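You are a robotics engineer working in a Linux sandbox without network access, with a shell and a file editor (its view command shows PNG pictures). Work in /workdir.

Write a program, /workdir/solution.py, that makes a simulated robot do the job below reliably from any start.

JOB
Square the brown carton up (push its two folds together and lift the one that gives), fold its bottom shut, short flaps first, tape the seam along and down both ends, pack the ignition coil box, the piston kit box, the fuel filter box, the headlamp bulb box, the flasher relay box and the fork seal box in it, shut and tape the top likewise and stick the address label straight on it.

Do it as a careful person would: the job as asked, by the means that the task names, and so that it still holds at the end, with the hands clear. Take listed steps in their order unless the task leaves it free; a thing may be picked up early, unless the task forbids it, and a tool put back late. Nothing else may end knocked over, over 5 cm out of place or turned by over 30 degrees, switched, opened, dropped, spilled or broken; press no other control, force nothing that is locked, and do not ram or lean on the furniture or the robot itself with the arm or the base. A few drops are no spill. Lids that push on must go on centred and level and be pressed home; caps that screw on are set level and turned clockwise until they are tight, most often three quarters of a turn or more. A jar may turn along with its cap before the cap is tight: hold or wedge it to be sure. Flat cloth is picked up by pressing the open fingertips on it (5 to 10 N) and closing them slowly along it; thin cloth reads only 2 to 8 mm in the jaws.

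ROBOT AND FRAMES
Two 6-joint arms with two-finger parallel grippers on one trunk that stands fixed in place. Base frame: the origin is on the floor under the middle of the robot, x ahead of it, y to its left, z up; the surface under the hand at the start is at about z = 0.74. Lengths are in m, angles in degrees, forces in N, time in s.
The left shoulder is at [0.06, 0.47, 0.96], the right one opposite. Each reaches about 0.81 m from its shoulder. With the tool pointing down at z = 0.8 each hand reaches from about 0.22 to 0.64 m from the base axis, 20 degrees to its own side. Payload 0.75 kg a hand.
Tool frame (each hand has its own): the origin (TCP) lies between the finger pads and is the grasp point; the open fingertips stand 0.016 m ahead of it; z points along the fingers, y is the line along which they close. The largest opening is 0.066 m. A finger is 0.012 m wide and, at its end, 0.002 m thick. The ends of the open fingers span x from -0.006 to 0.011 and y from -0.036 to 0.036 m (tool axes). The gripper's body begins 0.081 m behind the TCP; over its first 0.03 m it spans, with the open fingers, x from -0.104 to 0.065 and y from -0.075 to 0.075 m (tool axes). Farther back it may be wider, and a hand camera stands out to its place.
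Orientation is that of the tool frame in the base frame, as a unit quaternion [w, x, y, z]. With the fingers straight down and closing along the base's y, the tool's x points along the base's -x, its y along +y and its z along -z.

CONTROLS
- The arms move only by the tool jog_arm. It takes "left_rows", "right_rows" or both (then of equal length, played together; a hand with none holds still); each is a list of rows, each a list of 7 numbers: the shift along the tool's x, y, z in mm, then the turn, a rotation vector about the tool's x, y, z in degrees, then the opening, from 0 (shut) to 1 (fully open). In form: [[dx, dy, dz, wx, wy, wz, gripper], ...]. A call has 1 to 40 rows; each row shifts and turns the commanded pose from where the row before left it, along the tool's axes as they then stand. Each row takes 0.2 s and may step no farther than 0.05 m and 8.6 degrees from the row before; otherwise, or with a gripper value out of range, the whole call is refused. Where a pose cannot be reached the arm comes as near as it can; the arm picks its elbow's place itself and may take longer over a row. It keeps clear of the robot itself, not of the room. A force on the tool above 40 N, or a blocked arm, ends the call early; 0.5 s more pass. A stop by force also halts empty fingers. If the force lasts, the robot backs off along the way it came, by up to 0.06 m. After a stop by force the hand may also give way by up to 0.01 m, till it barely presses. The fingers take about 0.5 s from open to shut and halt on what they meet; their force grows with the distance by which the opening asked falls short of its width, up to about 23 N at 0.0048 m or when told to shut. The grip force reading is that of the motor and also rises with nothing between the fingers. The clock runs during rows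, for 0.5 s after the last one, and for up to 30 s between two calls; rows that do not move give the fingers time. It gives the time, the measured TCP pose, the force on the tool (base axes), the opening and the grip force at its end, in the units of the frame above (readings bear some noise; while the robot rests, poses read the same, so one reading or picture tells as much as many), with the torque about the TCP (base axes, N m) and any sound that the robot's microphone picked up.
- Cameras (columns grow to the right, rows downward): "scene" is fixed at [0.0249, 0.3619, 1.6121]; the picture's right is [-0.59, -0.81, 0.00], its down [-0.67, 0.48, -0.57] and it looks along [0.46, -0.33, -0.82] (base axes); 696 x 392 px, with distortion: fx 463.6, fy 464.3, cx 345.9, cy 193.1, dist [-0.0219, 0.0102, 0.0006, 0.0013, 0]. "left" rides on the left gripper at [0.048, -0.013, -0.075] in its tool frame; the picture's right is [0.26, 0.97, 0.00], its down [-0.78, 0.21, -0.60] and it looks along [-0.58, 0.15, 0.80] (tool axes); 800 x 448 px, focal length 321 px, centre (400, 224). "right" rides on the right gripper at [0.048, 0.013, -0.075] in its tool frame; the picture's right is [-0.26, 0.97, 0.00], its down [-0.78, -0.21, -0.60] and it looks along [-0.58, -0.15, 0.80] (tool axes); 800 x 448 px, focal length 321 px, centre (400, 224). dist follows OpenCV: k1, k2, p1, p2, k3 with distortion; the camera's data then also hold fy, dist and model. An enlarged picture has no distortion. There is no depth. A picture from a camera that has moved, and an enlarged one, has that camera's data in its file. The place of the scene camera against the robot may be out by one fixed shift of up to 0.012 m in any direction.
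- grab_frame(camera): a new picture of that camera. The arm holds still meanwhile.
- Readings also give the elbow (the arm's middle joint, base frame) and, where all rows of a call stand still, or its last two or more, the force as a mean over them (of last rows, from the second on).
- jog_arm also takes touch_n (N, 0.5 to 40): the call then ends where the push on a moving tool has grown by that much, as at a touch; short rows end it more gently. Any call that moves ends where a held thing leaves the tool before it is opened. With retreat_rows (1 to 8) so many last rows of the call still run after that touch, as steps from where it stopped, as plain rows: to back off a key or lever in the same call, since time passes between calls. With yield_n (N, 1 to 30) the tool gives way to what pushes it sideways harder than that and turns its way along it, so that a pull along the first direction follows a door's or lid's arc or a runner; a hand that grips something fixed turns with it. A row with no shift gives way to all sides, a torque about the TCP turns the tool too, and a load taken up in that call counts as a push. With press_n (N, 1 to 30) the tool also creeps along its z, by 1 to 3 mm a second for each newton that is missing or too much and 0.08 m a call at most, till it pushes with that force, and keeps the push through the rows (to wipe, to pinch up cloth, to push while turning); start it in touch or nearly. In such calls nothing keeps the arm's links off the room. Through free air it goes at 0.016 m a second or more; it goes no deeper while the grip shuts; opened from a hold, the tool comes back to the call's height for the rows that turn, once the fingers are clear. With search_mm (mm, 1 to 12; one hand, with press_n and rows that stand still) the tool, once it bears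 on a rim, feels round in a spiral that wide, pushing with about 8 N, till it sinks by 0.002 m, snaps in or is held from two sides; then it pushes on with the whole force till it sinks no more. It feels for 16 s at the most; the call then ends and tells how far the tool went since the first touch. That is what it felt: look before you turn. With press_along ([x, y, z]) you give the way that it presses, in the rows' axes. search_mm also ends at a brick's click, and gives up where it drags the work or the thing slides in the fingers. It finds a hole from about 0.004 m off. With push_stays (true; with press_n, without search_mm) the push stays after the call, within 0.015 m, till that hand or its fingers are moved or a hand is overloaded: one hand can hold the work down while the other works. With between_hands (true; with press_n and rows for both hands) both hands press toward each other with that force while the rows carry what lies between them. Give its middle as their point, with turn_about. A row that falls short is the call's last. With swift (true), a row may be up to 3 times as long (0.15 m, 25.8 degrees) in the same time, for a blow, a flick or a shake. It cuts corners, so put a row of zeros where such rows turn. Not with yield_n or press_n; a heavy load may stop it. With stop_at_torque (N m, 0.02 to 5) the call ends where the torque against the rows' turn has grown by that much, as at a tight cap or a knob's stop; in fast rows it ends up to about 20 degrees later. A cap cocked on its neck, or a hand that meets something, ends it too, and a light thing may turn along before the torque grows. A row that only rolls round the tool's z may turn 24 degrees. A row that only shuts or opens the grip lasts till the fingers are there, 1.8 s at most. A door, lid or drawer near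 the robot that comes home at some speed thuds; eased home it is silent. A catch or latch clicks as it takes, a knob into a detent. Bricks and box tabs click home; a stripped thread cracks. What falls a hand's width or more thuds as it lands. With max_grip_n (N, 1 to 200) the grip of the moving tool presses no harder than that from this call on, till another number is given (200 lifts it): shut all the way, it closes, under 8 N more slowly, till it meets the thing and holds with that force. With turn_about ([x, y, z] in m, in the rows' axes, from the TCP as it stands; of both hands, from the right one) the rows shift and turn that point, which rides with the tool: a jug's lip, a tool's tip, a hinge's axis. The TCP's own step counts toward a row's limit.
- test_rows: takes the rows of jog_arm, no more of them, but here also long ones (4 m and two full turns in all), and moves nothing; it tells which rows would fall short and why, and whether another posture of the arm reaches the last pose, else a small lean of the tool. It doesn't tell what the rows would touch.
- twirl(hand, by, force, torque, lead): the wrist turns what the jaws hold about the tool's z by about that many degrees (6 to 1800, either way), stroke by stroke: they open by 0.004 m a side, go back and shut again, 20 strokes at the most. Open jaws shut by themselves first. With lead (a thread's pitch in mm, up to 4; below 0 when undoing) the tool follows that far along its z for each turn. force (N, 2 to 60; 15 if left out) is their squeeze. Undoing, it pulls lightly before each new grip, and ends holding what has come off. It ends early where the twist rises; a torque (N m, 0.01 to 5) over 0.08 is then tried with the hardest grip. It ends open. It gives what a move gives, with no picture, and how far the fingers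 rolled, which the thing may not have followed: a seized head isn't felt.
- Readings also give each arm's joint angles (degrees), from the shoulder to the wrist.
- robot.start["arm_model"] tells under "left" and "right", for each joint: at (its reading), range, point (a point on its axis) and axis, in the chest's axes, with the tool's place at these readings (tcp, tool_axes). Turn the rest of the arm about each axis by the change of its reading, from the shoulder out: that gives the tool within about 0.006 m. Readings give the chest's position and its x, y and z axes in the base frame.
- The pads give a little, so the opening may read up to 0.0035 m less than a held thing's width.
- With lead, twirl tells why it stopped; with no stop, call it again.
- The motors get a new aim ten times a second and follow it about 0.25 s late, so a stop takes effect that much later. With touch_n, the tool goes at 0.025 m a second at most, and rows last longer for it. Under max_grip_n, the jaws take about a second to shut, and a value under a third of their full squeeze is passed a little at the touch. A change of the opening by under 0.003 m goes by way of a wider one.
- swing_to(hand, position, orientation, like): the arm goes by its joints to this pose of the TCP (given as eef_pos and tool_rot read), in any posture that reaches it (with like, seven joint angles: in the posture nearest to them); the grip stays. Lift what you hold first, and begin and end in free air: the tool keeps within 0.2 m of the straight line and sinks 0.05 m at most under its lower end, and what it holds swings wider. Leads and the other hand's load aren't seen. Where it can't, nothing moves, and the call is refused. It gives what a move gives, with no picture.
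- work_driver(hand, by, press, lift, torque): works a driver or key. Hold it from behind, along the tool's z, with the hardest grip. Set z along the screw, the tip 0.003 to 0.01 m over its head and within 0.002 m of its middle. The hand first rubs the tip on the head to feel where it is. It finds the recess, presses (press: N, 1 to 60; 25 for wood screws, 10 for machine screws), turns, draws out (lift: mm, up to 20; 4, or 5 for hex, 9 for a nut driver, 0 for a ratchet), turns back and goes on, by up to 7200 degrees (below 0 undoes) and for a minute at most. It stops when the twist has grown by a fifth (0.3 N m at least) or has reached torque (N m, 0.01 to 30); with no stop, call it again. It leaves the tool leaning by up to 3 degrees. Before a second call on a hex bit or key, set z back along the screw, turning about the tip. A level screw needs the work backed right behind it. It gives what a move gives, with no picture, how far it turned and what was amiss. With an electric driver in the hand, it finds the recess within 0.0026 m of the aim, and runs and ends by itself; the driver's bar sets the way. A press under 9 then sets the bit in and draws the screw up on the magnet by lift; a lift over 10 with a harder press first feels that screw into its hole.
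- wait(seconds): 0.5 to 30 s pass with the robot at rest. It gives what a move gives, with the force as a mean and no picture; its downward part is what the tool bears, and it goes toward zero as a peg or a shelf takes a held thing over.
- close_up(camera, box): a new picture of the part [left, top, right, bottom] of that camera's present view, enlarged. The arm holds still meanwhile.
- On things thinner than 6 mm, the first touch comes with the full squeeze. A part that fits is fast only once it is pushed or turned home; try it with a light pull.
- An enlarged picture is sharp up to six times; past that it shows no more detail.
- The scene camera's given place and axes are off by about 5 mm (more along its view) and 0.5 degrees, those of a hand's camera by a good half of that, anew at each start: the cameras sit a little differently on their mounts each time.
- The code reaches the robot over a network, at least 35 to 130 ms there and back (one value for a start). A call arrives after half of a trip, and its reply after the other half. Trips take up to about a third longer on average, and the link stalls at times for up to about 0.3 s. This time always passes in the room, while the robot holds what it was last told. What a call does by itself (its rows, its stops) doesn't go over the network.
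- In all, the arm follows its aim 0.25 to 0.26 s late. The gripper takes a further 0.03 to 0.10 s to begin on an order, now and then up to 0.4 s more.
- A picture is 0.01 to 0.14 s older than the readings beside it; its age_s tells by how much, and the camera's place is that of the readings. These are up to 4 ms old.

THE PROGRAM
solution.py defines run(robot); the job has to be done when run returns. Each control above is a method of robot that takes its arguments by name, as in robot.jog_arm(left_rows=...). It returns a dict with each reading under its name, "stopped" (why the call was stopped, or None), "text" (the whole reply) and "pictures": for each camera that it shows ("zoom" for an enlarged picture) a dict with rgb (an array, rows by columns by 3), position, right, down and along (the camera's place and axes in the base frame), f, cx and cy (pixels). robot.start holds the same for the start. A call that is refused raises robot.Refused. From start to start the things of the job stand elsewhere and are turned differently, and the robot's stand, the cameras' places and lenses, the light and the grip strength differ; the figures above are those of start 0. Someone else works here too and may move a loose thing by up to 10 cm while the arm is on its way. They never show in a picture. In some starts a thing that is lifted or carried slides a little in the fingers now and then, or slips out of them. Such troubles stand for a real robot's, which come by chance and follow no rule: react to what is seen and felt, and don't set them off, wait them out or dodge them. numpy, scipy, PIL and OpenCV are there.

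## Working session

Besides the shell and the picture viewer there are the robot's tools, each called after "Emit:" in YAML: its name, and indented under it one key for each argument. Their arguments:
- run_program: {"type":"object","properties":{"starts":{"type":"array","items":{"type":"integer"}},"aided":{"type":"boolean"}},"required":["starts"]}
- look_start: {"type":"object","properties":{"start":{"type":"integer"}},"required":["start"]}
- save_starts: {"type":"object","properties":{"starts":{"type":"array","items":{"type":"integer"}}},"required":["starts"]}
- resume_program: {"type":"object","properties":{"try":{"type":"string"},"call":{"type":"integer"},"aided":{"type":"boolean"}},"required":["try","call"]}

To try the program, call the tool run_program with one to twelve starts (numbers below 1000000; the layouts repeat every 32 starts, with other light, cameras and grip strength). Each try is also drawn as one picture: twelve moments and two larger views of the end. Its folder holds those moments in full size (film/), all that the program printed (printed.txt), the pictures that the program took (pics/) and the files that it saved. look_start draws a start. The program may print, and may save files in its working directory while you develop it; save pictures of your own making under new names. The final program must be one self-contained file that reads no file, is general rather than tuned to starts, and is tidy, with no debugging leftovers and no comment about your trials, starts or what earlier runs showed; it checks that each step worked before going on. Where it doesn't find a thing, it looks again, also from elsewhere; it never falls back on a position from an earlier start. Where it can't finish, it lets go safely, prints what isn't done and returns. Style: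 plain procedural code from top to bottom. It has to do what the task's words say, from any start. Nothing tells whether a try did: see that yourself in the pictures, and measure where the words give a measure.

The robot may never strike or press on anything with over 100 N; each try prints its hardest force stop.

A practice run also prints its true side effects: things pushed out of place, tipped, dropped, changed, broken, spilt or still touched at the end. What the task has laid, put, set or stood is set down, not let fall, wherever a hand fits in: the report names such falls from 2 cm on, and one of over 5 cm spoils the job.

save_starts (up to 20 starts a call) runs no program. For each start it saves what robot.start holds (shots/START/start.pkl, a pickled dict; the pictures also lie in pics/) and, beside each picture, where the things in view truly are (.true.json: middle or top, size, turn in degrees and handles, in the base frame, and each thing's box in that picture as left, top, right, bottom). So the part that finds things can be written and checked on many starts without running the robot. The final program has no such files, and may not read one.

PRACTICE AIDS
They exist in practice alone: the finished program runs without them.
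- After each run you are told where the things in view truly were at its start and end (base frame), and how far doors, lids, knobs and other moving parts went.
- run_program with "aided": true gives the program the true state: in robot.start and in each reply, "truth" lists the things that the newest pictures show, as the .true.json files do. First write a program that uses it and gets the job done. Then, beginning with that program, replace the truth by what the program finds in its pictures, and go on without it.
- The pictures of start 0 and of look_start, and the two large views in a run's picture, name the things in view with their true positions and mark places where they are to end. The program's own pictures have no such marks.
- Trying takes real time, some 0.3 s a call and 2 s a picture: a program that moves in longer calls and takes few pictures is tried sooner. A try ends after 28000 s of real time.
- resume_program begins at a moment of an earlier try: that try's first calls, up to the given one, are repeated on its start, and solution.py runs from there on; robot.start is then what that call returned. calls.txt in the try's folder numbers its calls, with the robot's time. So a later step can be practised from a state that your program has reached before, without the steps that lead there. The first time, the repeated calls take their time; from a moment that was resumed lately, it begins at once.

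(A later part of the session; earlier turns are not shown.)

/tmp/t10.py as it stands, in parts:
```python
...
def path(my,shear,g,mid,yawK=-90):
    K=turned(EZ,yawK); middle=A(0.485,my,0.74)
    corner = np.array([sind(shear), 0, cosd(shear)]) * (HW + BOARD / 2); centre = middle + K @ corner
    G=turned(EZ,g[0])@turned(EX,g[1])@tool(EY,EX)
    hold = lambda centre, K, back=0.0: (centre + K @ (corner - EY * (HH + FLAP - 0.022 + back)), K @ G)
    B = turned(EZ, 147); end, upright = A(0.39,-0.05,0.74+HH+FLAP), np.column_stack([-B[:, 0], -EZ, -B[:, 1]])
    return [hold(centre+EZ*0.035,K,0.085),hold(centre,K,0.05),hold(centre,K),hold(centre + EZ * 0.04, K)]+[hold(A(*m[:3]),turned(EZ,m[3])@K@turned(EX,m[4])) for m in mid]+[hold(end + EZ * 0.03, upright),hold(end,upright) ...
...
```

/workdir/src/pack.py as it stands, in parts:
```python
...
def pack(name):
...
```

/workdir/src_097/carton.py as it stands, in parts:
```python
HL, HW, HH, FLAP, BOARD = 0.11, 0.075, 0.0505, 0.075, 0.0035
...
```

View /workdir/view/b.png

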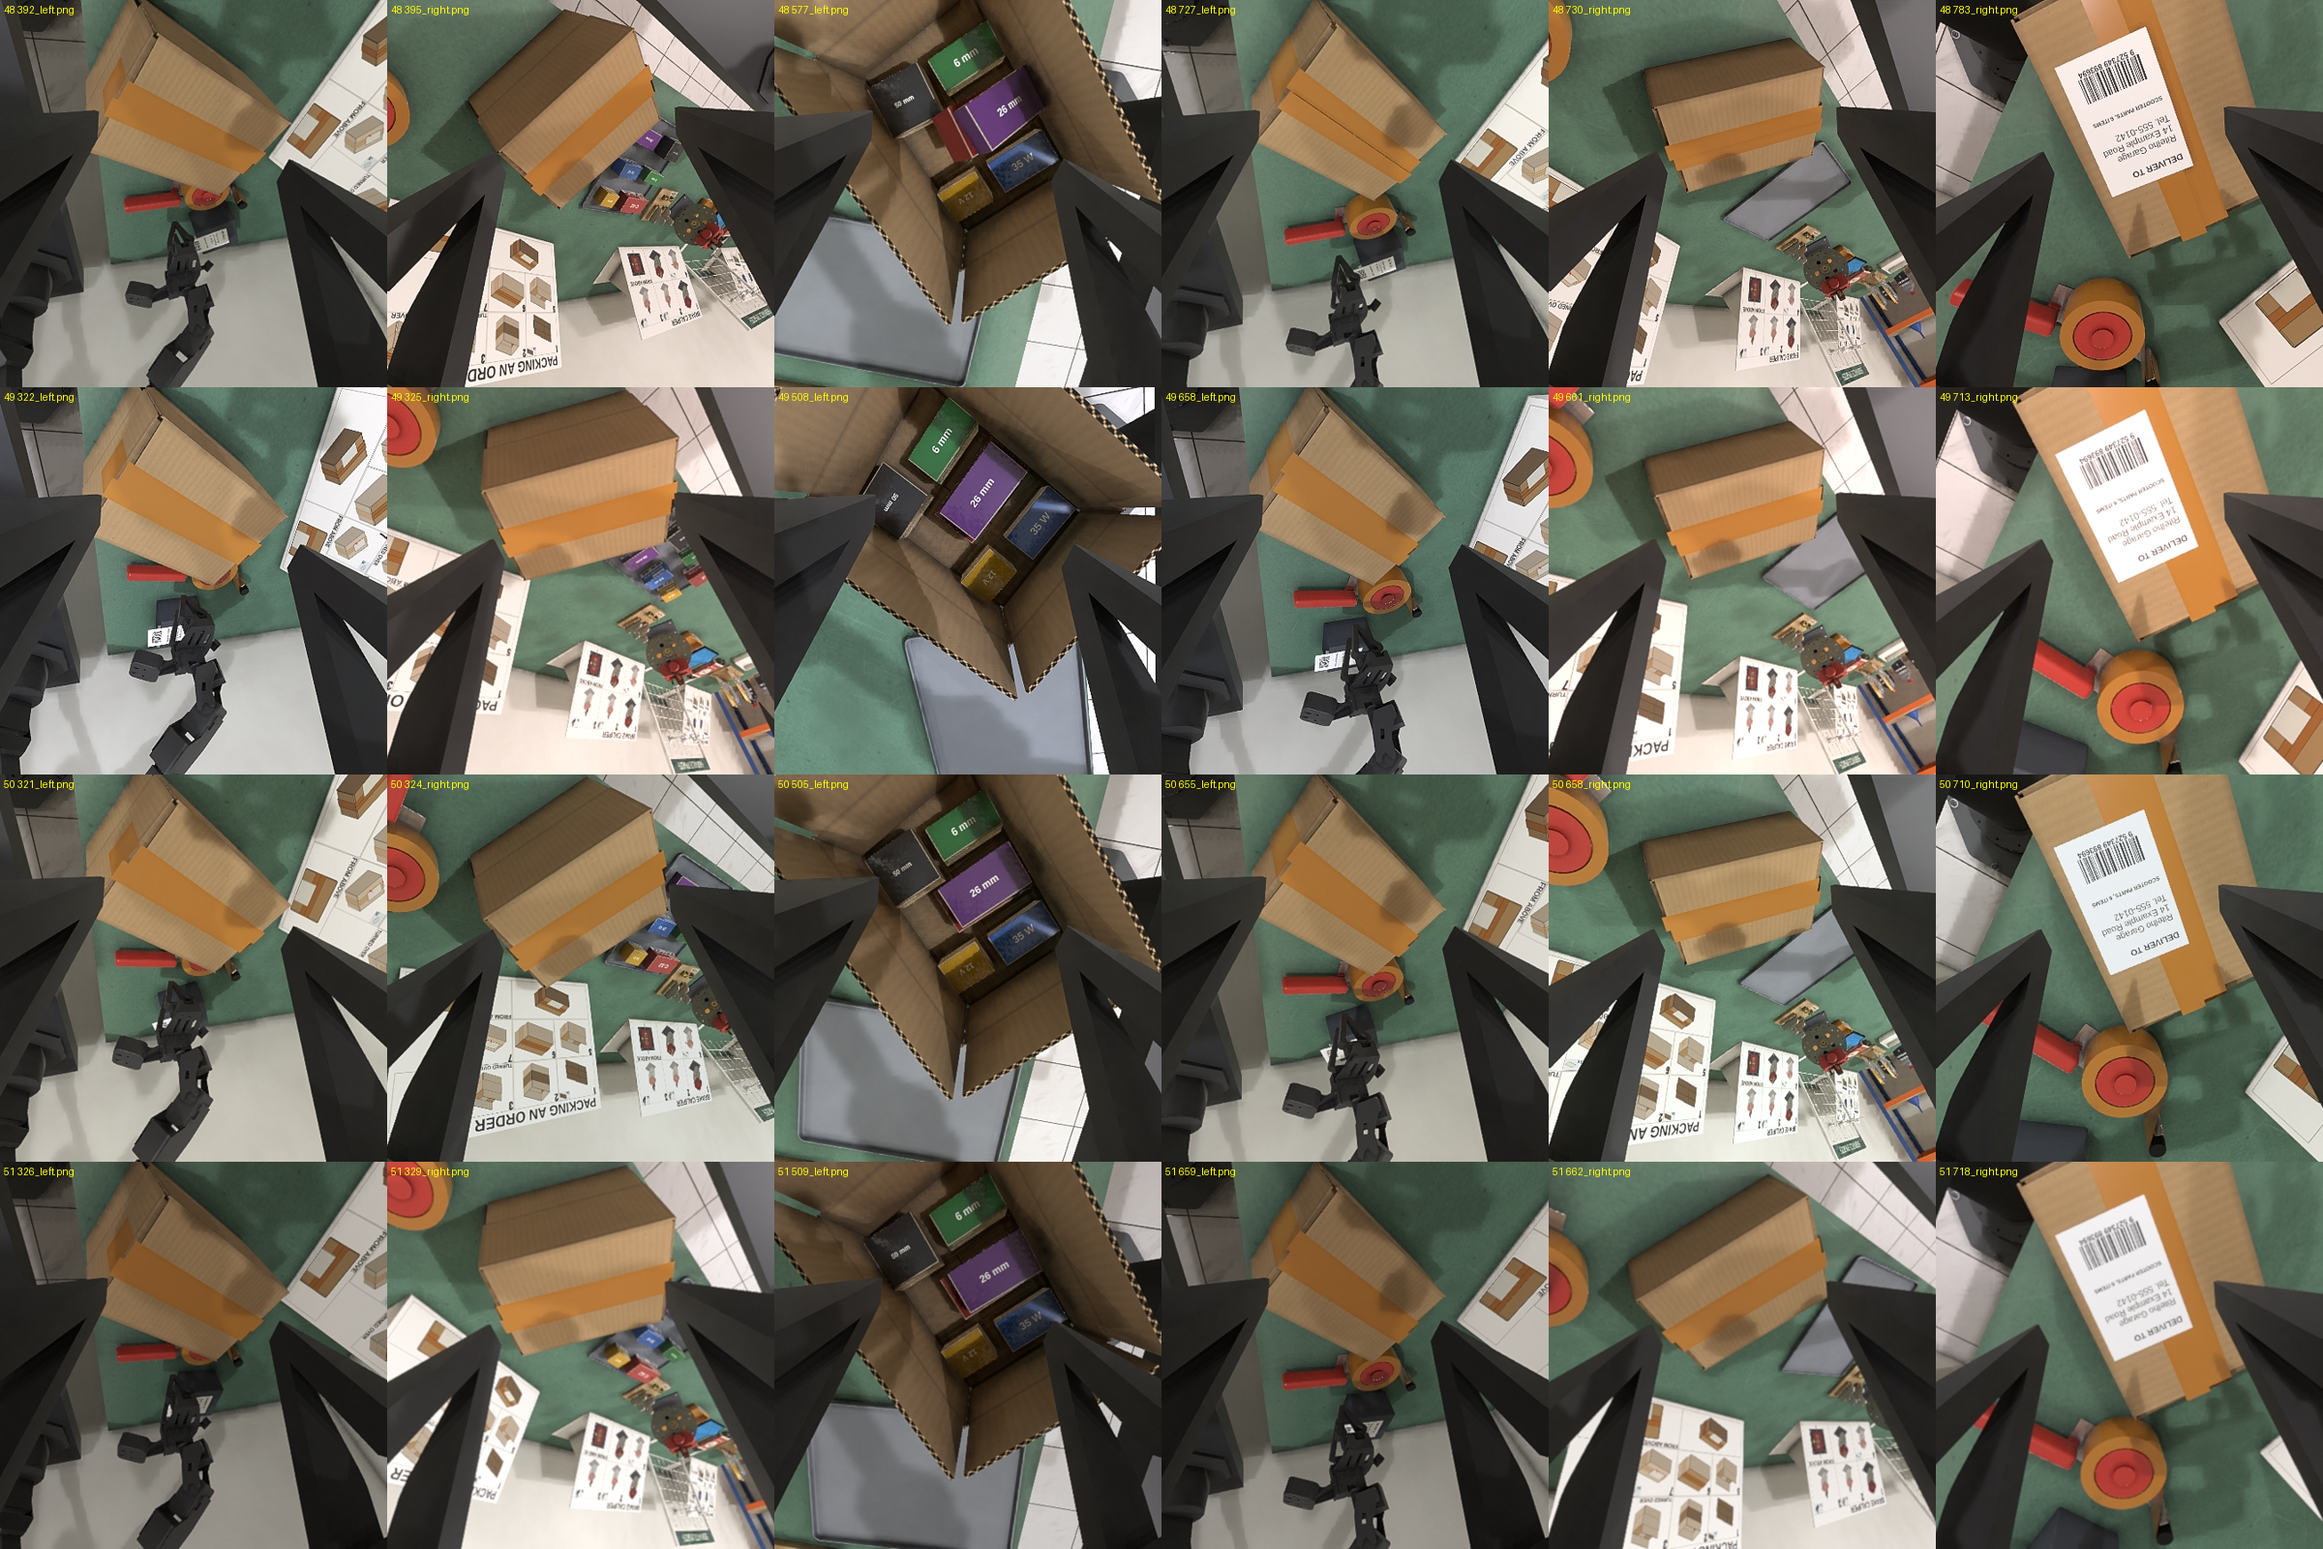

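View /workdir/view/a.png

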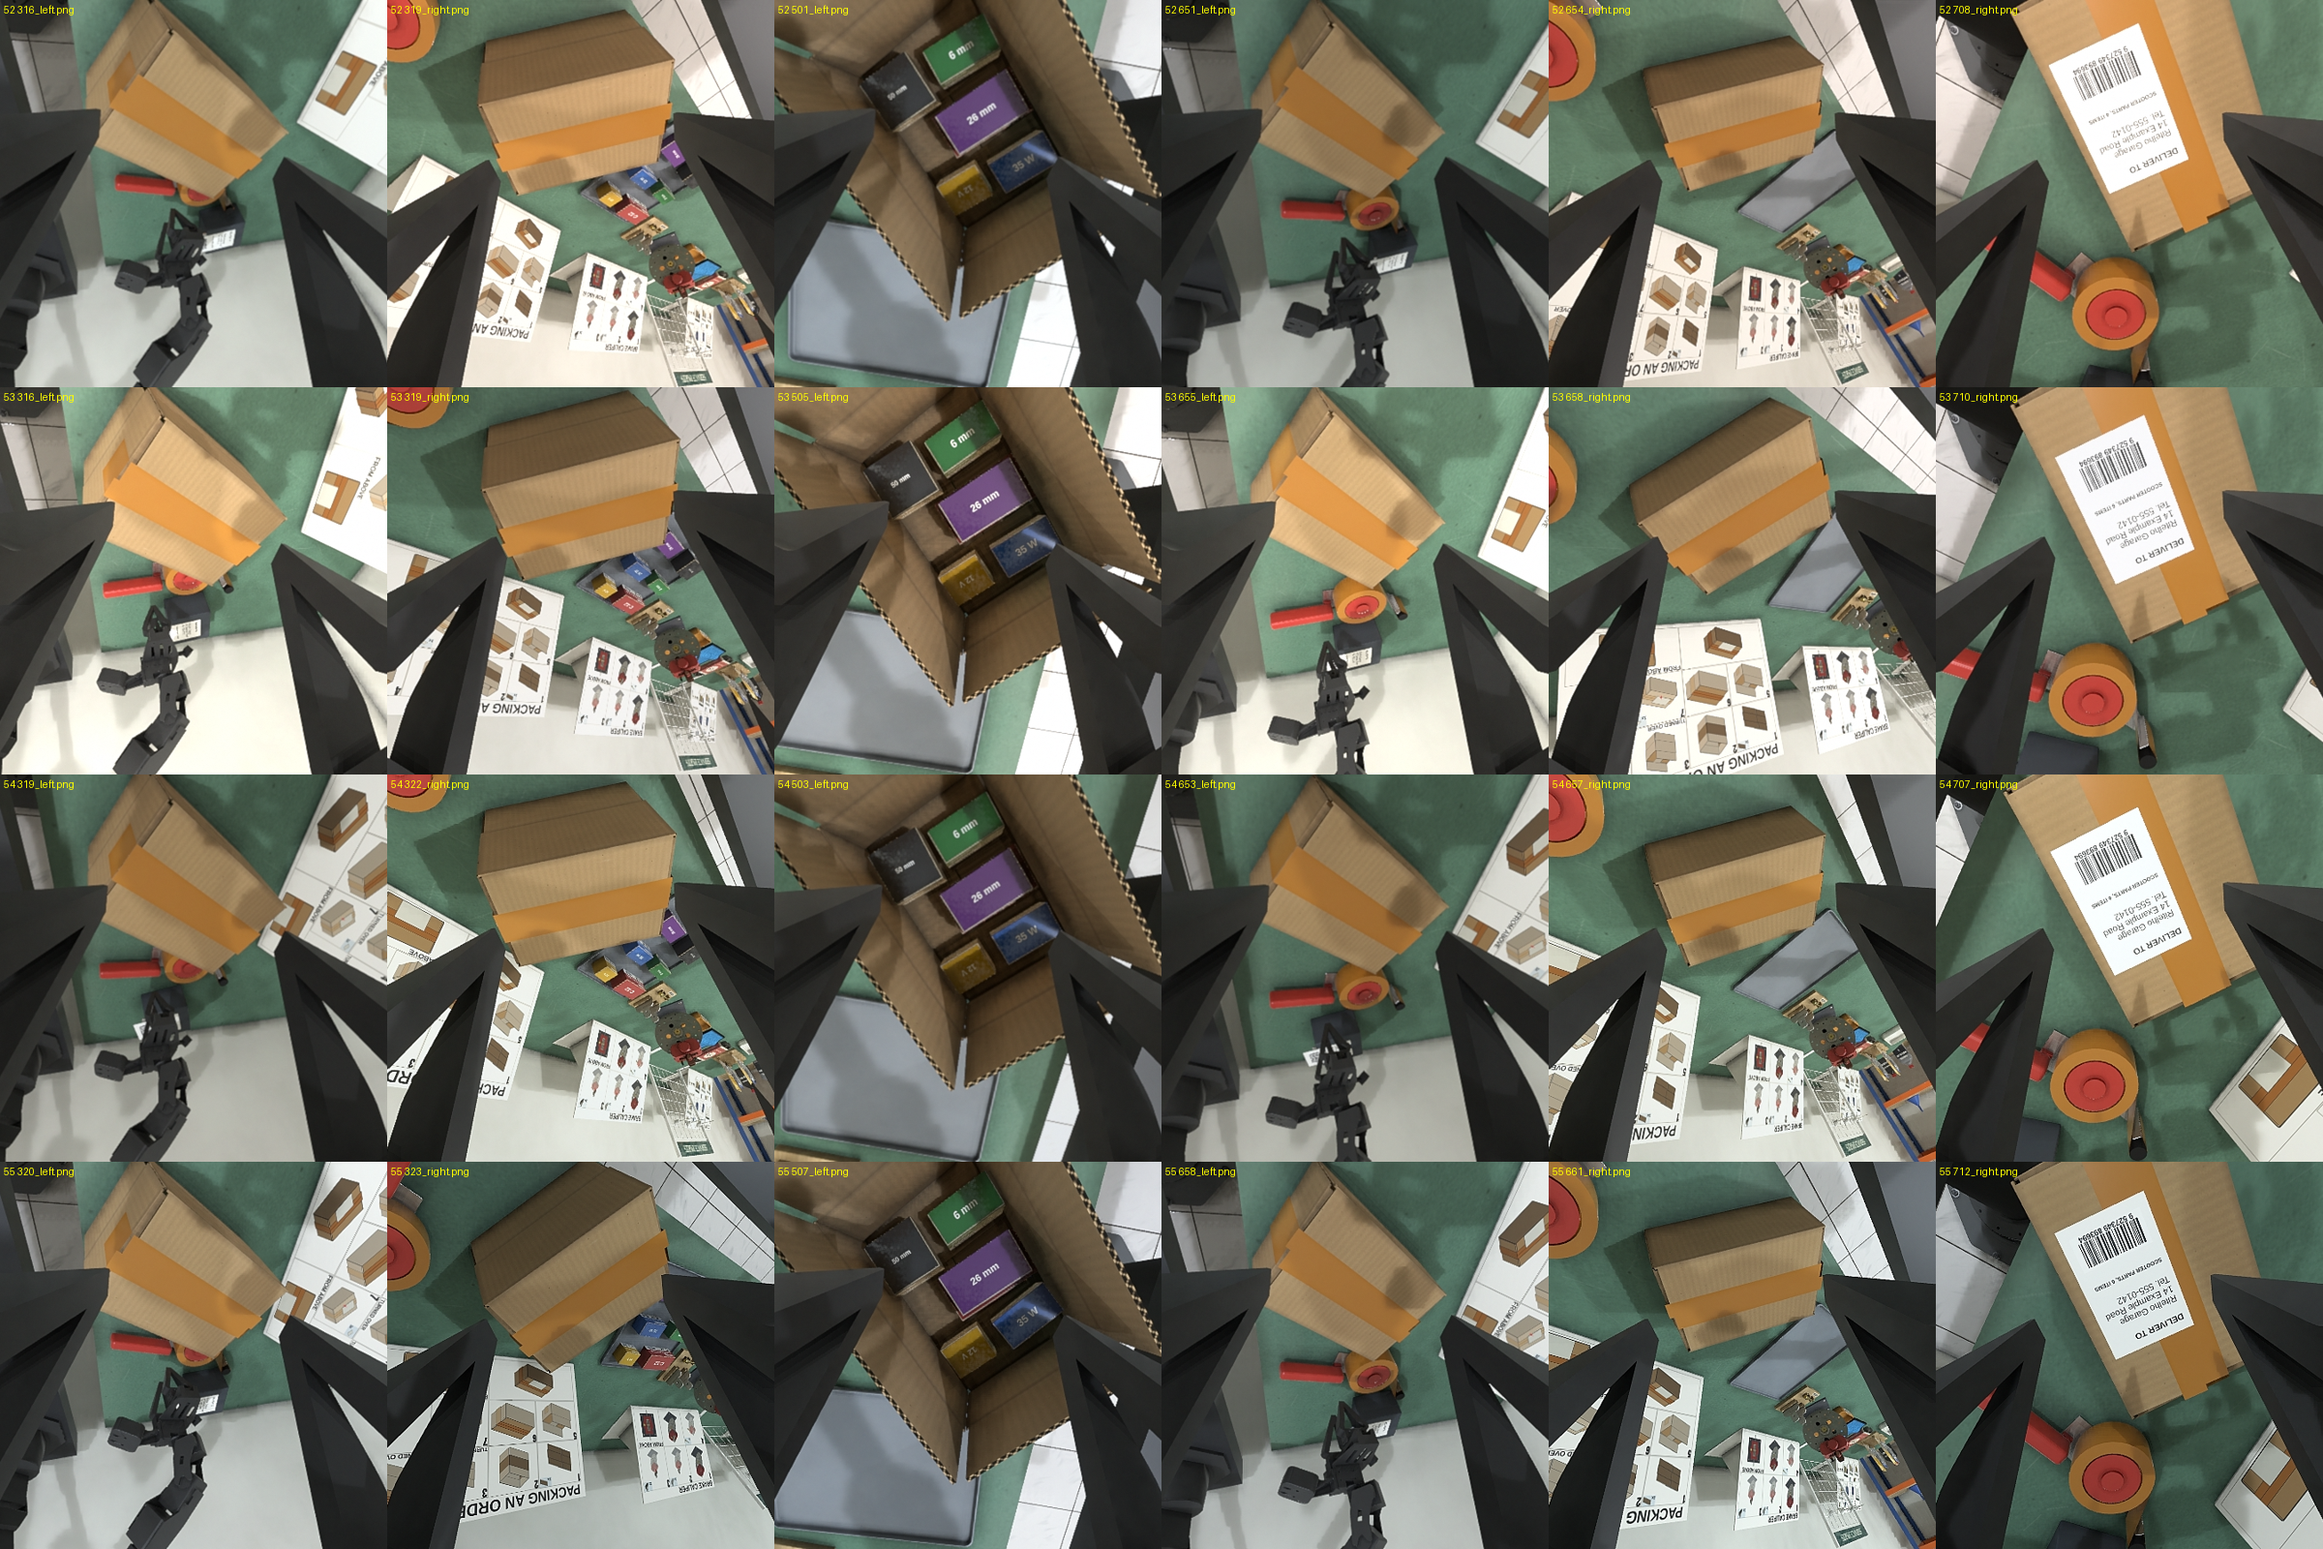

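```bash
cd /workdir && grep -n "BOXES" solution.py | head -20 && sed -n "$(grep -n '^BOXES' solution.py | cut -d: -f1),+14p" solution.py && sed -n "$(grep -n '^def put_box_in' solution.py | cut -d: -f1),+135p" solution.py
```

```text
500:BOXES = {'piston kit box': (-0.068, -0.038, 0.007), 'fuel filter box': (-0.068, 0.033, 0.007), 'flasher relay box': (0.068, -0.038, 0.007),
833:        if name in BOXES:
946:    for name in BOXES:
1642:    height, n = S['size'][name][3] - TRAY_FLOOR, BOXES[name][1]
1650:    toward_carton, rated = -carton_frame()[2] * np.sign(BOXES[name][1]) - EX * 0.9, []
1686:    (_, length, width, top), (u, n, floor) = S['size'][name], BOXES[name]
1852:             ('turn it over', turn_over), *[('pack the ' + name, pack, name) for name in BOXES],
BOXES = {'piston kit box': (-0.068, -0.038, 0.007), 'fuel filter box': (-0.068, 0.033, 0.007), 'flasher relay box': (0.068, -0.038, 0.007),
         'headlamp bulb box': (0.068, 0.031, 0.007), 'ignition coil box': (0.0, 0.019, 0.0035), 'fork seal box': (0.0, 0.021, 0.0435)}
TRAY_FLOOR, GUN_MIDDLE = 0.004, 0.029
# Where the carton stands for folding and taping: x, y and turn.
TAPING_PLACE = np.array([0.39, -0.05, 147])
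# Colour, length and width of each thing's top, and the top's height over the table.
THINGS = {'piston kit box': ('black', 0.058, 0.055, 0.046), 'fuel filter box': ('green', 0.07, 0.036, 0.04),
          'flasher relay box': ('yellow', 0.05, 0.04, 0.042),
          'headlamp bulb box': ('blue', 0.068, 0.038, 0.042), 'ignition coil box': ('red', 0.095, 0.05, 0.044),
          'fork seal box': ('purple', 0.08, 0.044, 0.028),
          'flat carton': ('card', 0.373, 0.251, 0.007), 'tray': ('tray', 0.3, 0.23, 0.012), 'tape gun': ('red', 0.128, 0.021, 0.041),
          'label': ('white', 0.114, 0.076, 0.075)}
# The tape gun's roller and nose, from the middle of its handle.
ROLLER, NOSE, ROLLER_RADIUS = np.array([0.235, -0.033, 0]), np.array([0.245, 0, -0.029]), 0.012

def put_box_in(name):
    """For the far right corner the wrist is flipped, so that its housing stays clear of the flaps."""
    (_, length, width, top), (u, n, floor) = S['size'][name], BOXES[name]
    height, side, tilt = top - TRAY_FLOOR, np.sign(n), 20 * np.sign(u)
    rim, B = S['carton']
    p, R, _ = holding_box(name, np.zeros(3), np.eye(3))
    S['load']['left'] = np.array([(*(EX * a - p) @ R, 0.03) for a in (0.02 - length / 2, length / 2 - 0.02)])

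    def inside(u, n, z, tilt):
        return holding_box(name, np.append(rim[:2], S['table'] + z) + B @ [u, n, 0], B @ turned(EY, -tilt) @ turned(EZ, -side * 90))

    low = floor + height / 2 * cosd(tilt) + width / 2 * abs(sind(tilt))
    u -= np.sign(u) * (height / 2 * abs(sind(tilt)) + width / 2 * (1 - cosd(tilt)))
    way_in = [inside(0.04, 0, 0.225, -20), inside(0.02, n * 0.5, 0.165, -10), inside(u * 0.55 + 0.01, n, 0.12, tilt * 0.5),
              inside(u, n, max(low + 0.015, 0.075), tilt), inside(u, n, low + 0.002, tilt)]
    swing(left=way_in, speed=0.8, spare=14, flip=u < 0 < n)
    move(left=way_in[1:3], speed=0.1)
    move(left=way_in[3:], speed=0.025, touch_n=20)
    carry_nothing('left')
    loose = min(1, (width + 0.007) / MAX_OPENING)
    grip(left=loose, rows=4)
    move(left=[(*w[:2], loose) for w in way_in[-2::-1] if w[0][2] > aimed('left')[0][2]], speed=0.12)


def pack(name):
    for _ in range(3):
        see_carton(('right', 'right'))
        try:
            take_box(name)
            put_box_in(name)
            if is_in_carton(name):
                return
        except Slipped:
            come_away('left', carton_frame()[0][2] + FLAP + 0.04)
        except Trouble:
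            let_go('left')
            continue
        if not find_fallen_box(name) and is_in_carton(name):
            return
    raise Trouble('the %s does not get into the carton' % name)


# ---- Labelling -----------------------------------------------------------------------------------

LABEL_LENGTH, LABEL_ASIDE = THINGS['label'][1], 0.03


def pinching(middle, along, pitch, ahead=0.0, lift=0.0, opening=0):
    """The fingertips over and under the near end of a label."""
    R = tool(along * cosd(pitch) - EZ * sind(pitch), np.cross(EZ, along))
    return tip(middle + along * (ahead + 0.014 - LABEL_LENGTH / 2) + EZ * lift, R, opening)


def take_label():
    """Pinches the end that juts out from the feeder, peels the label off and checks that it is gone."""
    for attempt in range(4):
        middle, along = see_label()
        at = lambda *w: pinching(middle, along, 35, *w)
        way = [at(-0.026, 0.06, 0.3), at(-0.024, 0.003 * attempt * (-1) ** attempt, 0.3), at(0, -0.002, 0.3)]
        swing(right=way)
        move(right=way[1], speed=0.08)
        settle('right')
        move(right=way[2], speed=0.04)
        grip(right=0, rows=5)
        move(right=[at(-0.01, 0.005), at(-0.022, 0.02), at(-0.032, 0.05)], speed=0.04)
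        move(right=at(-0.02, 0.12), speed=0.1)
        view = prepare(take_picture('right'))
        white = evidence(view, 'white')[drawn(view,
                                              placed(block([0, -0.03, 0], [0.05, 0.03, THINGS['label'][3]])[:1], S['where']['label'])) > 0]
        if (white > 0).sum() <= 0.45 * len(white):
            R = aimed('right')[1]
            S['load']['right'] = np.array([(*(R.T @ (along * cosd(a) - EZ * sind(a)) * d + [x, 0, 0.016]), 0.022) for d in (0.03, 0.085)
                                           for x in (-0.018, 0.018) for a in (10, 45)])
            return
    raise Trouble('the label does not come off its feeder')


def lay_label():
    """Lets the label's free end touch down on the carton and draws the fingers off the other end."""
    rim, U, N = carton_frame()
    at = lambda *w: pinching(rim + N * LABEL_ASIDE + EZ * BOARD, -U, *w)
    swing(right=[at(38, 0.01, 0.105), at(40, 0, 0.01), at(40, -0.04, 0.01)], speed=0.7)
    move(right=[at(39, 0.008, 0.06), at(40, 0, 0.025)], speed=0.05)
    move(right=at(40, -0.002, 0.014), speed=0.02)
    grip(right=0.1)
    move(right=at(40, -0.03, 0.012, 0.1), speed=0.02)
    move(right=at(40, -0.045, 0.05, 0.1), speed=0.06)
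    carry_nothing('right')


def press_label():
    rim, U, N = carton_frame()
    R = tool(-EZ - U * 0.15, U)
    dab = lambda u, z: tip(rim + N * LABEL_ASIDE + U * u + EZ * (BOARD + z), R, 0.7)
    swing(right=[dab(-0.045, 0.04), dab(0.05, 0)])
    for u in (-0.045, -0.021, 0.003, 0.027, 0.05):
        move(right=[dab(u, 0.018), dab(u, 0.004)], speed=0.08)
        move(right=[dab(u, 0)] * 4, speed=0.02, push={'right': -EZ * 7})
        move(right=dab(u, 0.018), speed=0.04)
    move(right=dab(u, 0.07))


def stick_label():
    rim, U, N = carton_frame()
    park('left')
    take_label()
    lay_label()
    press_label()
    see_carton(('right', 'right'))
    S['where']['label'] = np.append((rim + N * LABEL_ASIDE)[:2], np.degrees(np.arctan2(U[1], U[0])))
    S['size']['label'] = (*THINGS['label'][:3], 2 * HH + 2 * BOARD - 0.002)
    askew = np.degrees(np.arcsin(see_label()[1] @ carton_frame()[2]))
    if abs(askew) > 6:
        raise Trouble('the label lies %.0f degrees askew' % abs(askew))


# ---- The job -------------------------------------------------------------------------------------

def look_round():
    for hand in HANDS:
        resync(hand)
    take_stock(calibrate())


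def open_carton():
    if tray_edge() < 0.135:
        push_tray(S['tray home'] + min(0.15 - tray_edge(), 0.04))
    lying = square_up()
    for _ in range(3):
        try:
            stand_up(*lying)
            return see_carton()
        except Trouble:
            come_away('right', 1.0)
            lying = see_tube(*lying[:2])
    raise Trouble('the carton does not stand up')
```

```bash
cd /workdir && ls runs/097_start48 && cat runs/097_start48/printed.txt | tail -30; cat tools/final.sh; cat tools/m.sh
```

```text
calls.txt
film
film.png
pics
printed.txt
solution.py
The carton is packed, taped and labelled.
#!/bin/bash
cd /workdir; cat src/{head,kin,geom,move,carton,calib,see,find,open,shut,tape,pack,label,job}.py | grep -v '#dev$' > /tmp/final_raw.py; python3 tools/tidy.py /tmp/final_raw.py ${1:-solution.py}
#!/bin/bash
for s in "$@"; do python3 /workdir/tools/mock.py $s 2>&1 | grep -E "WARN|mock ok|Error|test line" | awk '/^WARN/{k=$0; sub(/^WARN call [0-9]+ /,"",k); sub(/\|.*/,"",k); gsub(/[-0-9]/,"",k); if(seen[k]++>=2) next} {print}' | cut -c1-420; done
```

```bash
cd /workdir && for s in 48 49 50 51 52 53 54 55; do echo "== $s"; grep -n "touch_n.: 20\|touch_n=20" runs/097_start$s/calls.txt | cut -c1-200 | tail -8; done | head -90; sed -n 1,3p runs/097_start48/calls.txt | cut -c1-300; sed -n "$(grep -n '^def move' solution.py | cut -d: -f1),+62p" solution.py
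```

```text
== 48
== 49
== 50
== 51
== 52
== 53
== 54
== 55
1 0.8 s swing_to
2 1.5 s swing_to
3 4.9 s jog_arm
def move(left=None, right=None, speed=0.2, **options):
    """Takes the hands along straight lines through their goals."""
    goals = waypoints_of(left, right)
    poses, grips = {h: [] for h in goals}, {h: [] for h in goals}
    last = {h: aimed(h) for h in goals}
    grip = dict(S['grip'])
    for k in range(max(len(g) for g in goals.values())):
        step = {h: g[min(k, len(g) - 1)] for h, g in goals.items()}
        n = max(max(np.linalg.norm(w[0] - last[h][0]) / (0.2 * speed),
                    np.degrees(np.linalg.norm(logrot(last[h][1].T @ w[1]))) / min(7.5, 60 * speed)) for h, w in step.items())
        n = max(1, int(np.ceil(n - 1e-6)))
        for h, w in step.items():
            grip[h] = w[2] if len(w) > 2 else grip[h]
            poses[h] += [between(last[h], (np.array(w[0], float), w[1]), (i + 1) / n) for i in range(n)]
            grips[h] += [grip[h]] * n
            last[h] = (np.array(w[0], float), w[1])
    return play({h: joint_path(h, poses[h]) for h in goals}, grips, **options)


def postures(hand, goal):
    q = ik(hand, *goal[:2], np.zeros(6))
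    return [] if q is None else [(q + np.pi) % (2 * np.pi) - np.pi for q in (q, q * [1, 1, 1, 1, -1, 1] + [0, 0, 0, np.pi, 0, np.pi])]


def room(hand, q, waypoints):
    """The least margin of the joints on the way through the waypoints."""
    least = margin(q)
    for a, b in zip(waypoints, waypoints[1:]):
        for t in np.linspace(0.1, 1, 10):
            if least > -1:
                q = ik(hand, *between(a, b, t), q)
                least = min(least, margin(q))
    return least


def arm_spheres(hand):
    return spheres(hand, S['aim'][hand] + S['offset'][hand], S['grip'][hand] * MAX_OPENING)


def gaps(hand, q, other, opening):
    """Distances of the arm from the room, the robot, the other arm and the carton."""
    centres, radii = spheres(hand, q, opening * MAX_OPENING)
    found = [(centres[:, 2] - radii).min() - CLUTTER_TOP, (centres[:, 1] - radii).min() - S['side wall'],
             (centres[:, 0] - radii).min() - TRUNK,
             np.maximum(centres[:, 0] - radii - BASE_FRONT, centres[:, 2] - radii - BASE_TOP).min(),
             np.maximum(BACK_CARD - centres[:, 0] - radii, centres[:, 2] - radii - CARD_TOP).min(),
             (np.linalg.norm(centres[:, None] - other[0], axis=2) - radii[:, None] - other[1]).min() - 0.02,
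             2 * (FULL_REACH - np.linalg.norm(chain(hand, q)[2][3] - SHOULDER[hand]))]
    for middle, axes, half in S['solids']:
        beyond = np.abs((centres - middle) @ axes) - half
        found.append((np.linalg.norm(np.maximum(beyond, 0), axis=1) + np.minimum(beyond.max(axis=1), 0) - radii).min())
    return np.array(found)


def joint_steps(corners, step):
    way = np.append(0, np.cumsum(np.abs(np.diff(corners, axis=0)).max(axis=1) + 1e-9))
    at = np.linspace(0, way[-1], 2 + int(way[-1] / step))[1:]
    return list(np.column_stack([np.interp(at, way, joint) for joint in np.transpose(corners)]))


def route(hand, start, goal):
    """Joint-space corners of a way that keeps clear of the known things: two random trees, then shortcuts."""
    other, opening = arm_spheres(HANDS[hand == 'left']), S['grip'][hand]
```

```bash
cd /workdir && ls runs/097_start48/pics | grep png | awk -F_ '$1>=470 && $1<=580' | tr '\n' ' '; sed -n "$(grep -n '^def is_in_carton' solution.py | cut -d: -f1),+16p" solution.py;  sed -n "$(grep -n '^def holding_box' solution.py | cut -d: -f1),+50p" solution.py
```

```text
471_right.png 474_right.png 477_left.png 482_left.png 487_left.png 495_left.png 498_right.png 501_right.png 504_left.png 509_left.png 514_left.png 522_left.png 525_right.png 529_right.png 532_left.png 537_left.png 542_left.png 550_left.png 554_right.png 557_right.png 560_left.png 564_left.png 569_left.png 577_left.png 580_left.png def is_in_carton(name):
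    """Whether the box's colour shows on the carton's floor, from above or from a little aside."""
    rim, B = S['carton']
    floor, mouth = (block([-HL, -HW, 0], [HL, HW, z])[:1] @ B.T + rim for z in (-0.07, FLAP))
    for shift in OTHER_VIEWS[:3]:
        view = prepare(look_at('left', rim - EZ * 0.05, rim + EZ * 0.24 + shift / 2))
        within = drawn(view, floor) & drawn(view, mouth)
        shown = cv2.erode((evidence(view, THINGS[name][0]) > 0).astype(np.uint8), np.ones((5, 5))) & within
        if shown.sum() > 0.006 * within.sum():
            return True
    return False


def find_fallen_box(name):
    """Looks round the left hand for a box that may lie on any of its faces; gives whether it is there."""
    (kind, length, width, top), spot = THINGS[name], np.append(pose('left')[0][:2], S['table'])
    views, found = [prepare(look_at('left', spot, spot + shift + EZ * 0.32)) for shift in OTHER_VIEWS[:3]], []
def holding_box(name, middle, axes, opening=0, back=0.0):
    """The left hand, leaning along the box, with its fingertips on both sides of the box's top."""
    height, n = S['size'][name][3] - TRAY_FLOOR, BOXES[name][1]
    R = axes @ tool([-sind(28), 0, -cosd(28)], EX)
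    return middle + axes @ [abs(n) - 0.025, 0, height / 2 + 0.002] - R[:, 2] * back, R, opening


def way_to_box(name, middle, axes):
    """The best way to come down on the box and lift it: within easy reach, off the joints' ends and with the wrist bent."""
    loose = min(1, (S['size'][name][2] + 0.02) / MAX_OPENING)
    toward_carton, rated = -carton_frame()[2] * np.sign(BOXES[name][1]) - EX * 0.9, []
    for turn, lean in itertools.product((0, 180), (0, 10, -10)):
        a = axes @ turned(EZ, turn) @ turned(EY, lean)
        way = [holding_box(name, middle, a, 1, 0.09), holding_box(name, middle, a, 1, 0.05), holding_box(name, middle, a, loose),
               holding_box(name, middle + EZ * 0.05, a)]
        leant = [within_reach('left', goal) for goal in way]
        spare = max([-9] + [room('left', q, leant) for q in postures('left', leant[0])])
        bend = min([12] + [np.degrees(abs(q[4])) for goal in leant for q in postures('left', goal)])
        rated.append((1000 * min(ease('left', way), 0.025) + 10 * min(spare, 4) + 5 * bend - 2 * abs(lean)
                      - 10 * way[0][1][:, 2] @ toward_carton, way))
    return max(rated, key=lambda option: option[0])[1]


def take_box(name):
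    width, top = S['size'][name][2:]
    for attempt in range(6):
        foot, axes = locate(name, 'left')
        hover, near, around, lifted = way_to_box(name, foot + EZ * (top + TRAY_FLOOR) / 2, axes)
        swing(left=[hover, around, lifted])
        move(left=near, speed=0.08)
        if not has_moved(name, 'left', foot, axes, 0.002 * attempt) and move(left=around, speed=0.025, touch_n=13):
            grip(left=0, rows=4)
            if abs(S['reply']['left_grip_width'] - width) < 0.006:
                S['held']['left'], S['way back'] = name, [lifted[:2], around[:2]]
                move(left=lifted, speed=0.1)
                if attempt > 1 or not has_moved(name, 'left', foot, axes, 0.006, 0.05):
                    return
                move(left=around[:2], speed=0.05)
                carry_nothing('left')
            grip(left=around[2], rows=4)
        move(left=hover[:2], speed=0.08)
    raise Trouble('the %s cannot be picked up' % name)


def put_box_in(name):
    """For the far right corner the wrist is flipped, so that its housing stays clear of the flaps."""
    (_, length, width, top), (u, n, floor) = S['size'][name], BOXES[name]
    height, side, tilt = top - TRAY_FLOOR, np.sign(n), 20 * np.sign(u)
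    rim, B = S['carton']
    p, R, _ = holding_box(name, np.zeros(3), np.eye(3))
    S['load']['left'] = np.array([(*(EX * a - p) @ R, 0.03) for a in (0.02 - length / 2, length / 2 - 0.02)])
```

```bash
cd /workdir && python3 - <<'E'
from PIL import Image
import glob,os
ims=[]
for s in (48,49,50,51):
    fs=sorted(glob.glob(f'runs/097_start{s}/pics/*_left.png'),key=lambda f:int(os.path.basename(f).split('_')[0]))
    n={48:577,49:508,50:505,51:509}[s]
    i=[int(os.path.basename(f).split('_')[0]) for f in fs].index(n)
    # contents after 3rd.. 5th box
    for k in (-12,-8,-4):
        im=Image.open(fs[i+k]).crop((150,0,600,300)); ims.append(im)
W=450;H=300
o=Image.new('RGB',(W*3,H*4))
for j,im in enumerate(ims): o.paste(im,((j%3)*W,(j//3)*H))
o.save('view/a.png')
E
sed -n 538,552p runs/097_start48/calls.txt; echo; sed -n 465,482p runs/097_start50/calls.txt
```

```text
538 1059.4 s jog_arm
539 1060.4 s wait
540 1060.5 s grab_frame
541 1065.4 s jog_arm
542 1066.4 s wait
543 1066.5 s grab_frame
544 1074.1 s jog_arm
545 1076.5 s jog_arm
546 1078.3 s jog_arm
547 1079.8 s jog_arm
548 1080.8 s jog_arm
549 1082.2 s jog_arm
550 1083.1 s jog_arm
551 1084.3 s jog_arm
552 1085.5 s jog_arm

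465 947.3 s jog_arm
466 950.5 s jog_arm
467 954.6 s jog_arm
468 955.7 s wait
469 955.8 s grab_frame
470 960.6 s jog_arm
471 961.7 s wait
472 961.8 s grab_frame
473 964.9 s jog_arm
474 967.1 s jog_arm
475 968.9 s jog_arm
476 970.5 s jog_arm
477 971.5 s jog_arm
478 973.3 s jog_arm
479 974.3 s jog_arm
480 975.6 s jog_arm
481 976.8 s jog_arm
482 978.1 s jog_arm
```

View /workdir/view/a.png

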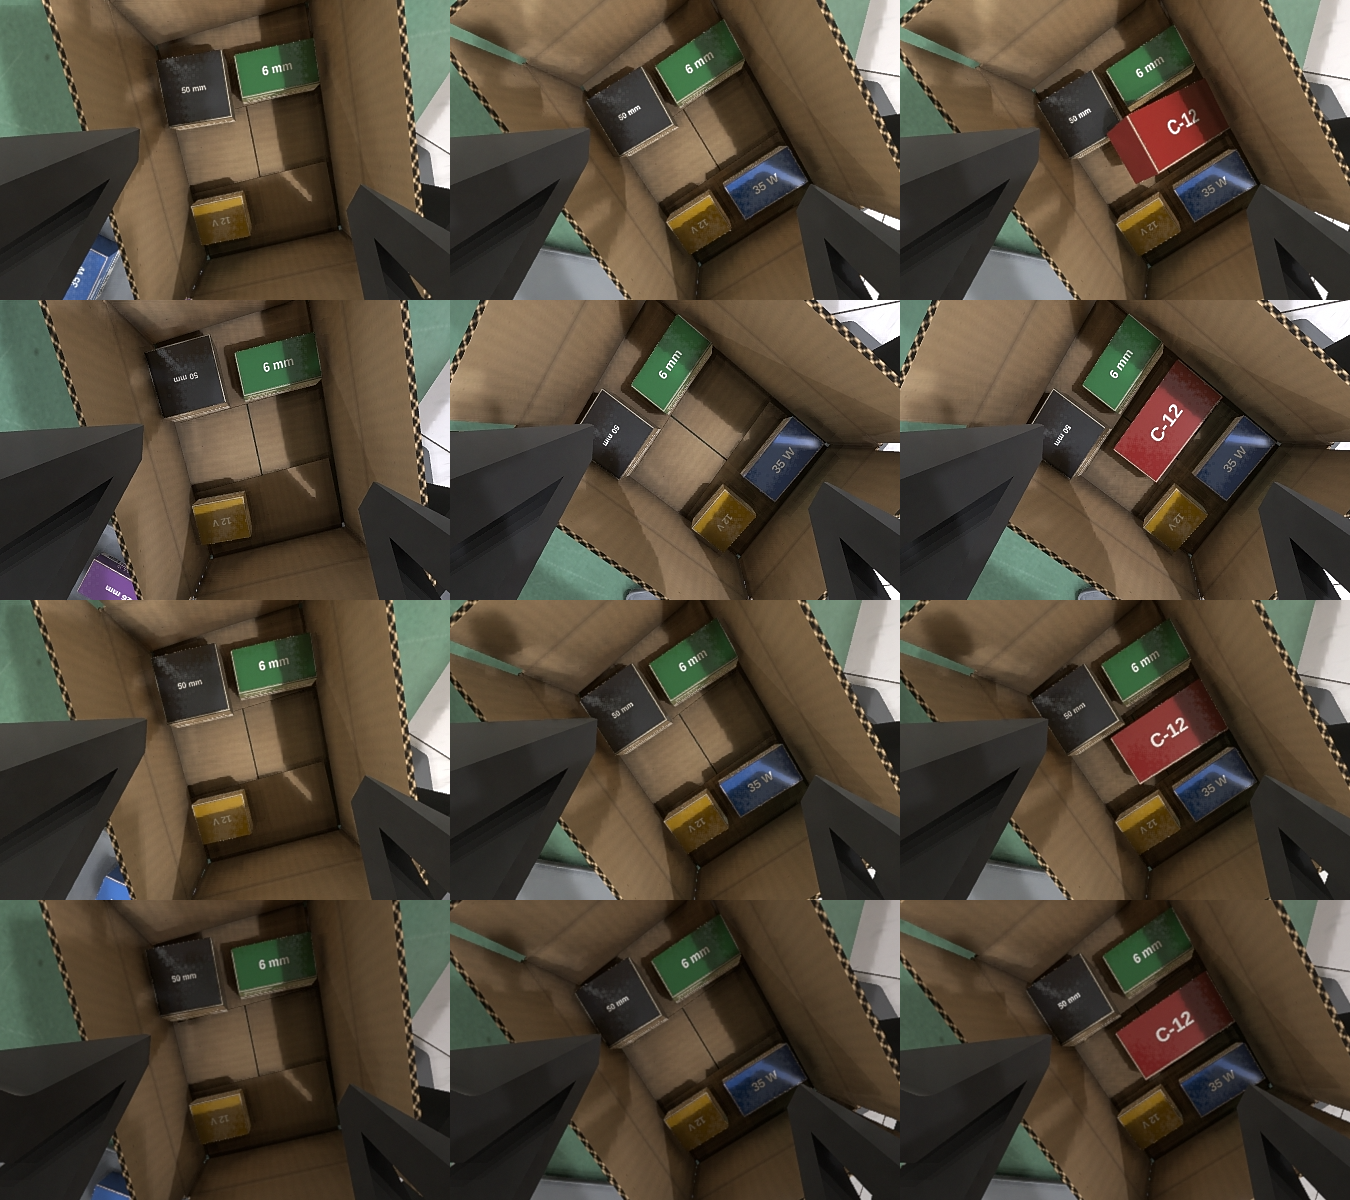

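```bash
cd /workdir && diff -rq src src_097; python3 - <<'E'
import re
p='src/carton.py'; s=open(p).read()
a="'ignition coil box': (0.0, 0.019, 0.0035)"; b="'fork seal box': (0.0, 0.021, 0.0435)"
assert s.count(a)==1 and s.count(b)==1
s=s.replace(a,"'ignition coil box': (0.005, 0.019, 0.0035)").replace(b,"'fork seal box': (0.005, 0.021, 0.0435)")
open(p,'w').write(s)
p='src/pack.py'; s=open(p).read()
a="np.sign(n), 20 * np.sign(u)"
assert s.count(a)==1
s=s.replace(a,"np.sign(n), 20 * np.sign(u) * (abs(u) > HL / 2)")
open(p,'w').write(s)
E
grep -n "^HL\|HL, HW" src/*.py | head -3; bash tools/final.sh; diff solution.py final_097.py; python3 -c "import ast;ast.parse(open('solution.py').read())"; grep -n "BOXES" solution.py; sed -n 494,502p solution.py
```

```text
src/carton.py:2:HL, HW, HH, FLAP, BOARD = 0.11, 0.075, 0.0505, 0.075, 0.0035
src/carton.py:27:    for out, reach, half, angle in ((U, HL, HW, near), (-U, HL, HW, far), (-N, HW, HL, left), (N, HW, HL, right)):
src/find.py:85:    floor, mouth = (block([-HL, -HW, 0], [HL, HW, z])[:1] @ B.T + rim for z in (-0.07, FLAP))
unused: [] twice: set()
1868 lines; too long: 0
501c501
<          'headlamp bulb box': (0.068, 0.031, 0.007), 'ignition coil box': (0.005, 0.019, 0.0035), 'fork seal box': (0.005, 0.021, 0.0435)}
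---
>          'headlamp bulb box': (0.068, 0.031, 0.007), 'ignition coil box': (0.0, 0.019, 0.0035), 'fork seal box': (0.0, 0.021, 0.0435)}
1687c1687
<     height, side, tilt = top - TRAY_FLOOR, np.sign(n), 20 * np.sign(u) * (abs(u) > HL / 2)
---
>     height, side, tilt = top - TRAY_FLOOR, np.sign(n), 20 * np.sign(u)
500:BOXES = {'piston kit box': (-0.068, -0.038, 0.007), 'fuel filter box': (-0.068, 0.033, 0.007), 'flasher relay box': (0.068, -0.038, 0.007),
833:        if name in BOXES:
946:    for name in BOXES:
1642:    height, n = S['size'][name][3] - TRAY_FLOOR, BOXES[name][1]
1650:    toward_carton, rated = -carton_frame()[2] * np.sign(BOXES[name][1]) - EX * 0.9, []
1686:    (_, length, width, top), (u, n, floor) = S['size'][name], BOXES[name]
1852:             ('turn it over', turn_over), *[('pack the ' + name, pack, name) for name in BOXES],

# ---- The things of the job -----------------------------------------------------------------------

# The carton's inner half length, half width and half height, its flaps' length and its board's thickness.
HL, HW, HH, FLAP, BOARD = 0.11, 0.075, 0.0505, 0.075, 0.0035
# In packing order: each box's place in the carton along U and N, and the height of what it stands on.
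BOXES = {'piston kit box': (-0.068, -0.038, 0.007), 'fuel filter box': (-0.068, 0.033, 0.007), 'flasher relay box': (0.068, -0.038, 0.007),
         'headlamp bulb box': (0.068, 0.031, 0.007), 'ignition coil box': (0.005, 0.019, 0.0035), 'fork seal box': (0.005, 0.021, 0.0435)}
TRAY_FLOOR, GUN_MIDDLE = 0.004, 0.029
```

```bash
cd /workdir && cp solution.py final_098.py && cp -r src src_098 && (timeout 100 bash tools/m.sh 0 2>&1 | tail -5); cmp solution.py final_098.py && echo unchanged
```

```text
WARN call 3 {'left q5': -6} | look_at swing(**{hand: min(options, key=lambda option: option[0])[1]})
WARN call 4 {'left q5': -8} | look_at swing(**{hand: min(options, key=lambda option: option[0])[1]})
WARN call 16 {'right q5': -6} | look_at swing(**{hand: min(options, key=lambda option: option[0])[1]})
WARN call 17 {'right q5': -8} | look_at swing(**{hand: min(options, key=lambda option: option[0])[1]})
mock ok, t=138
unchanged
```

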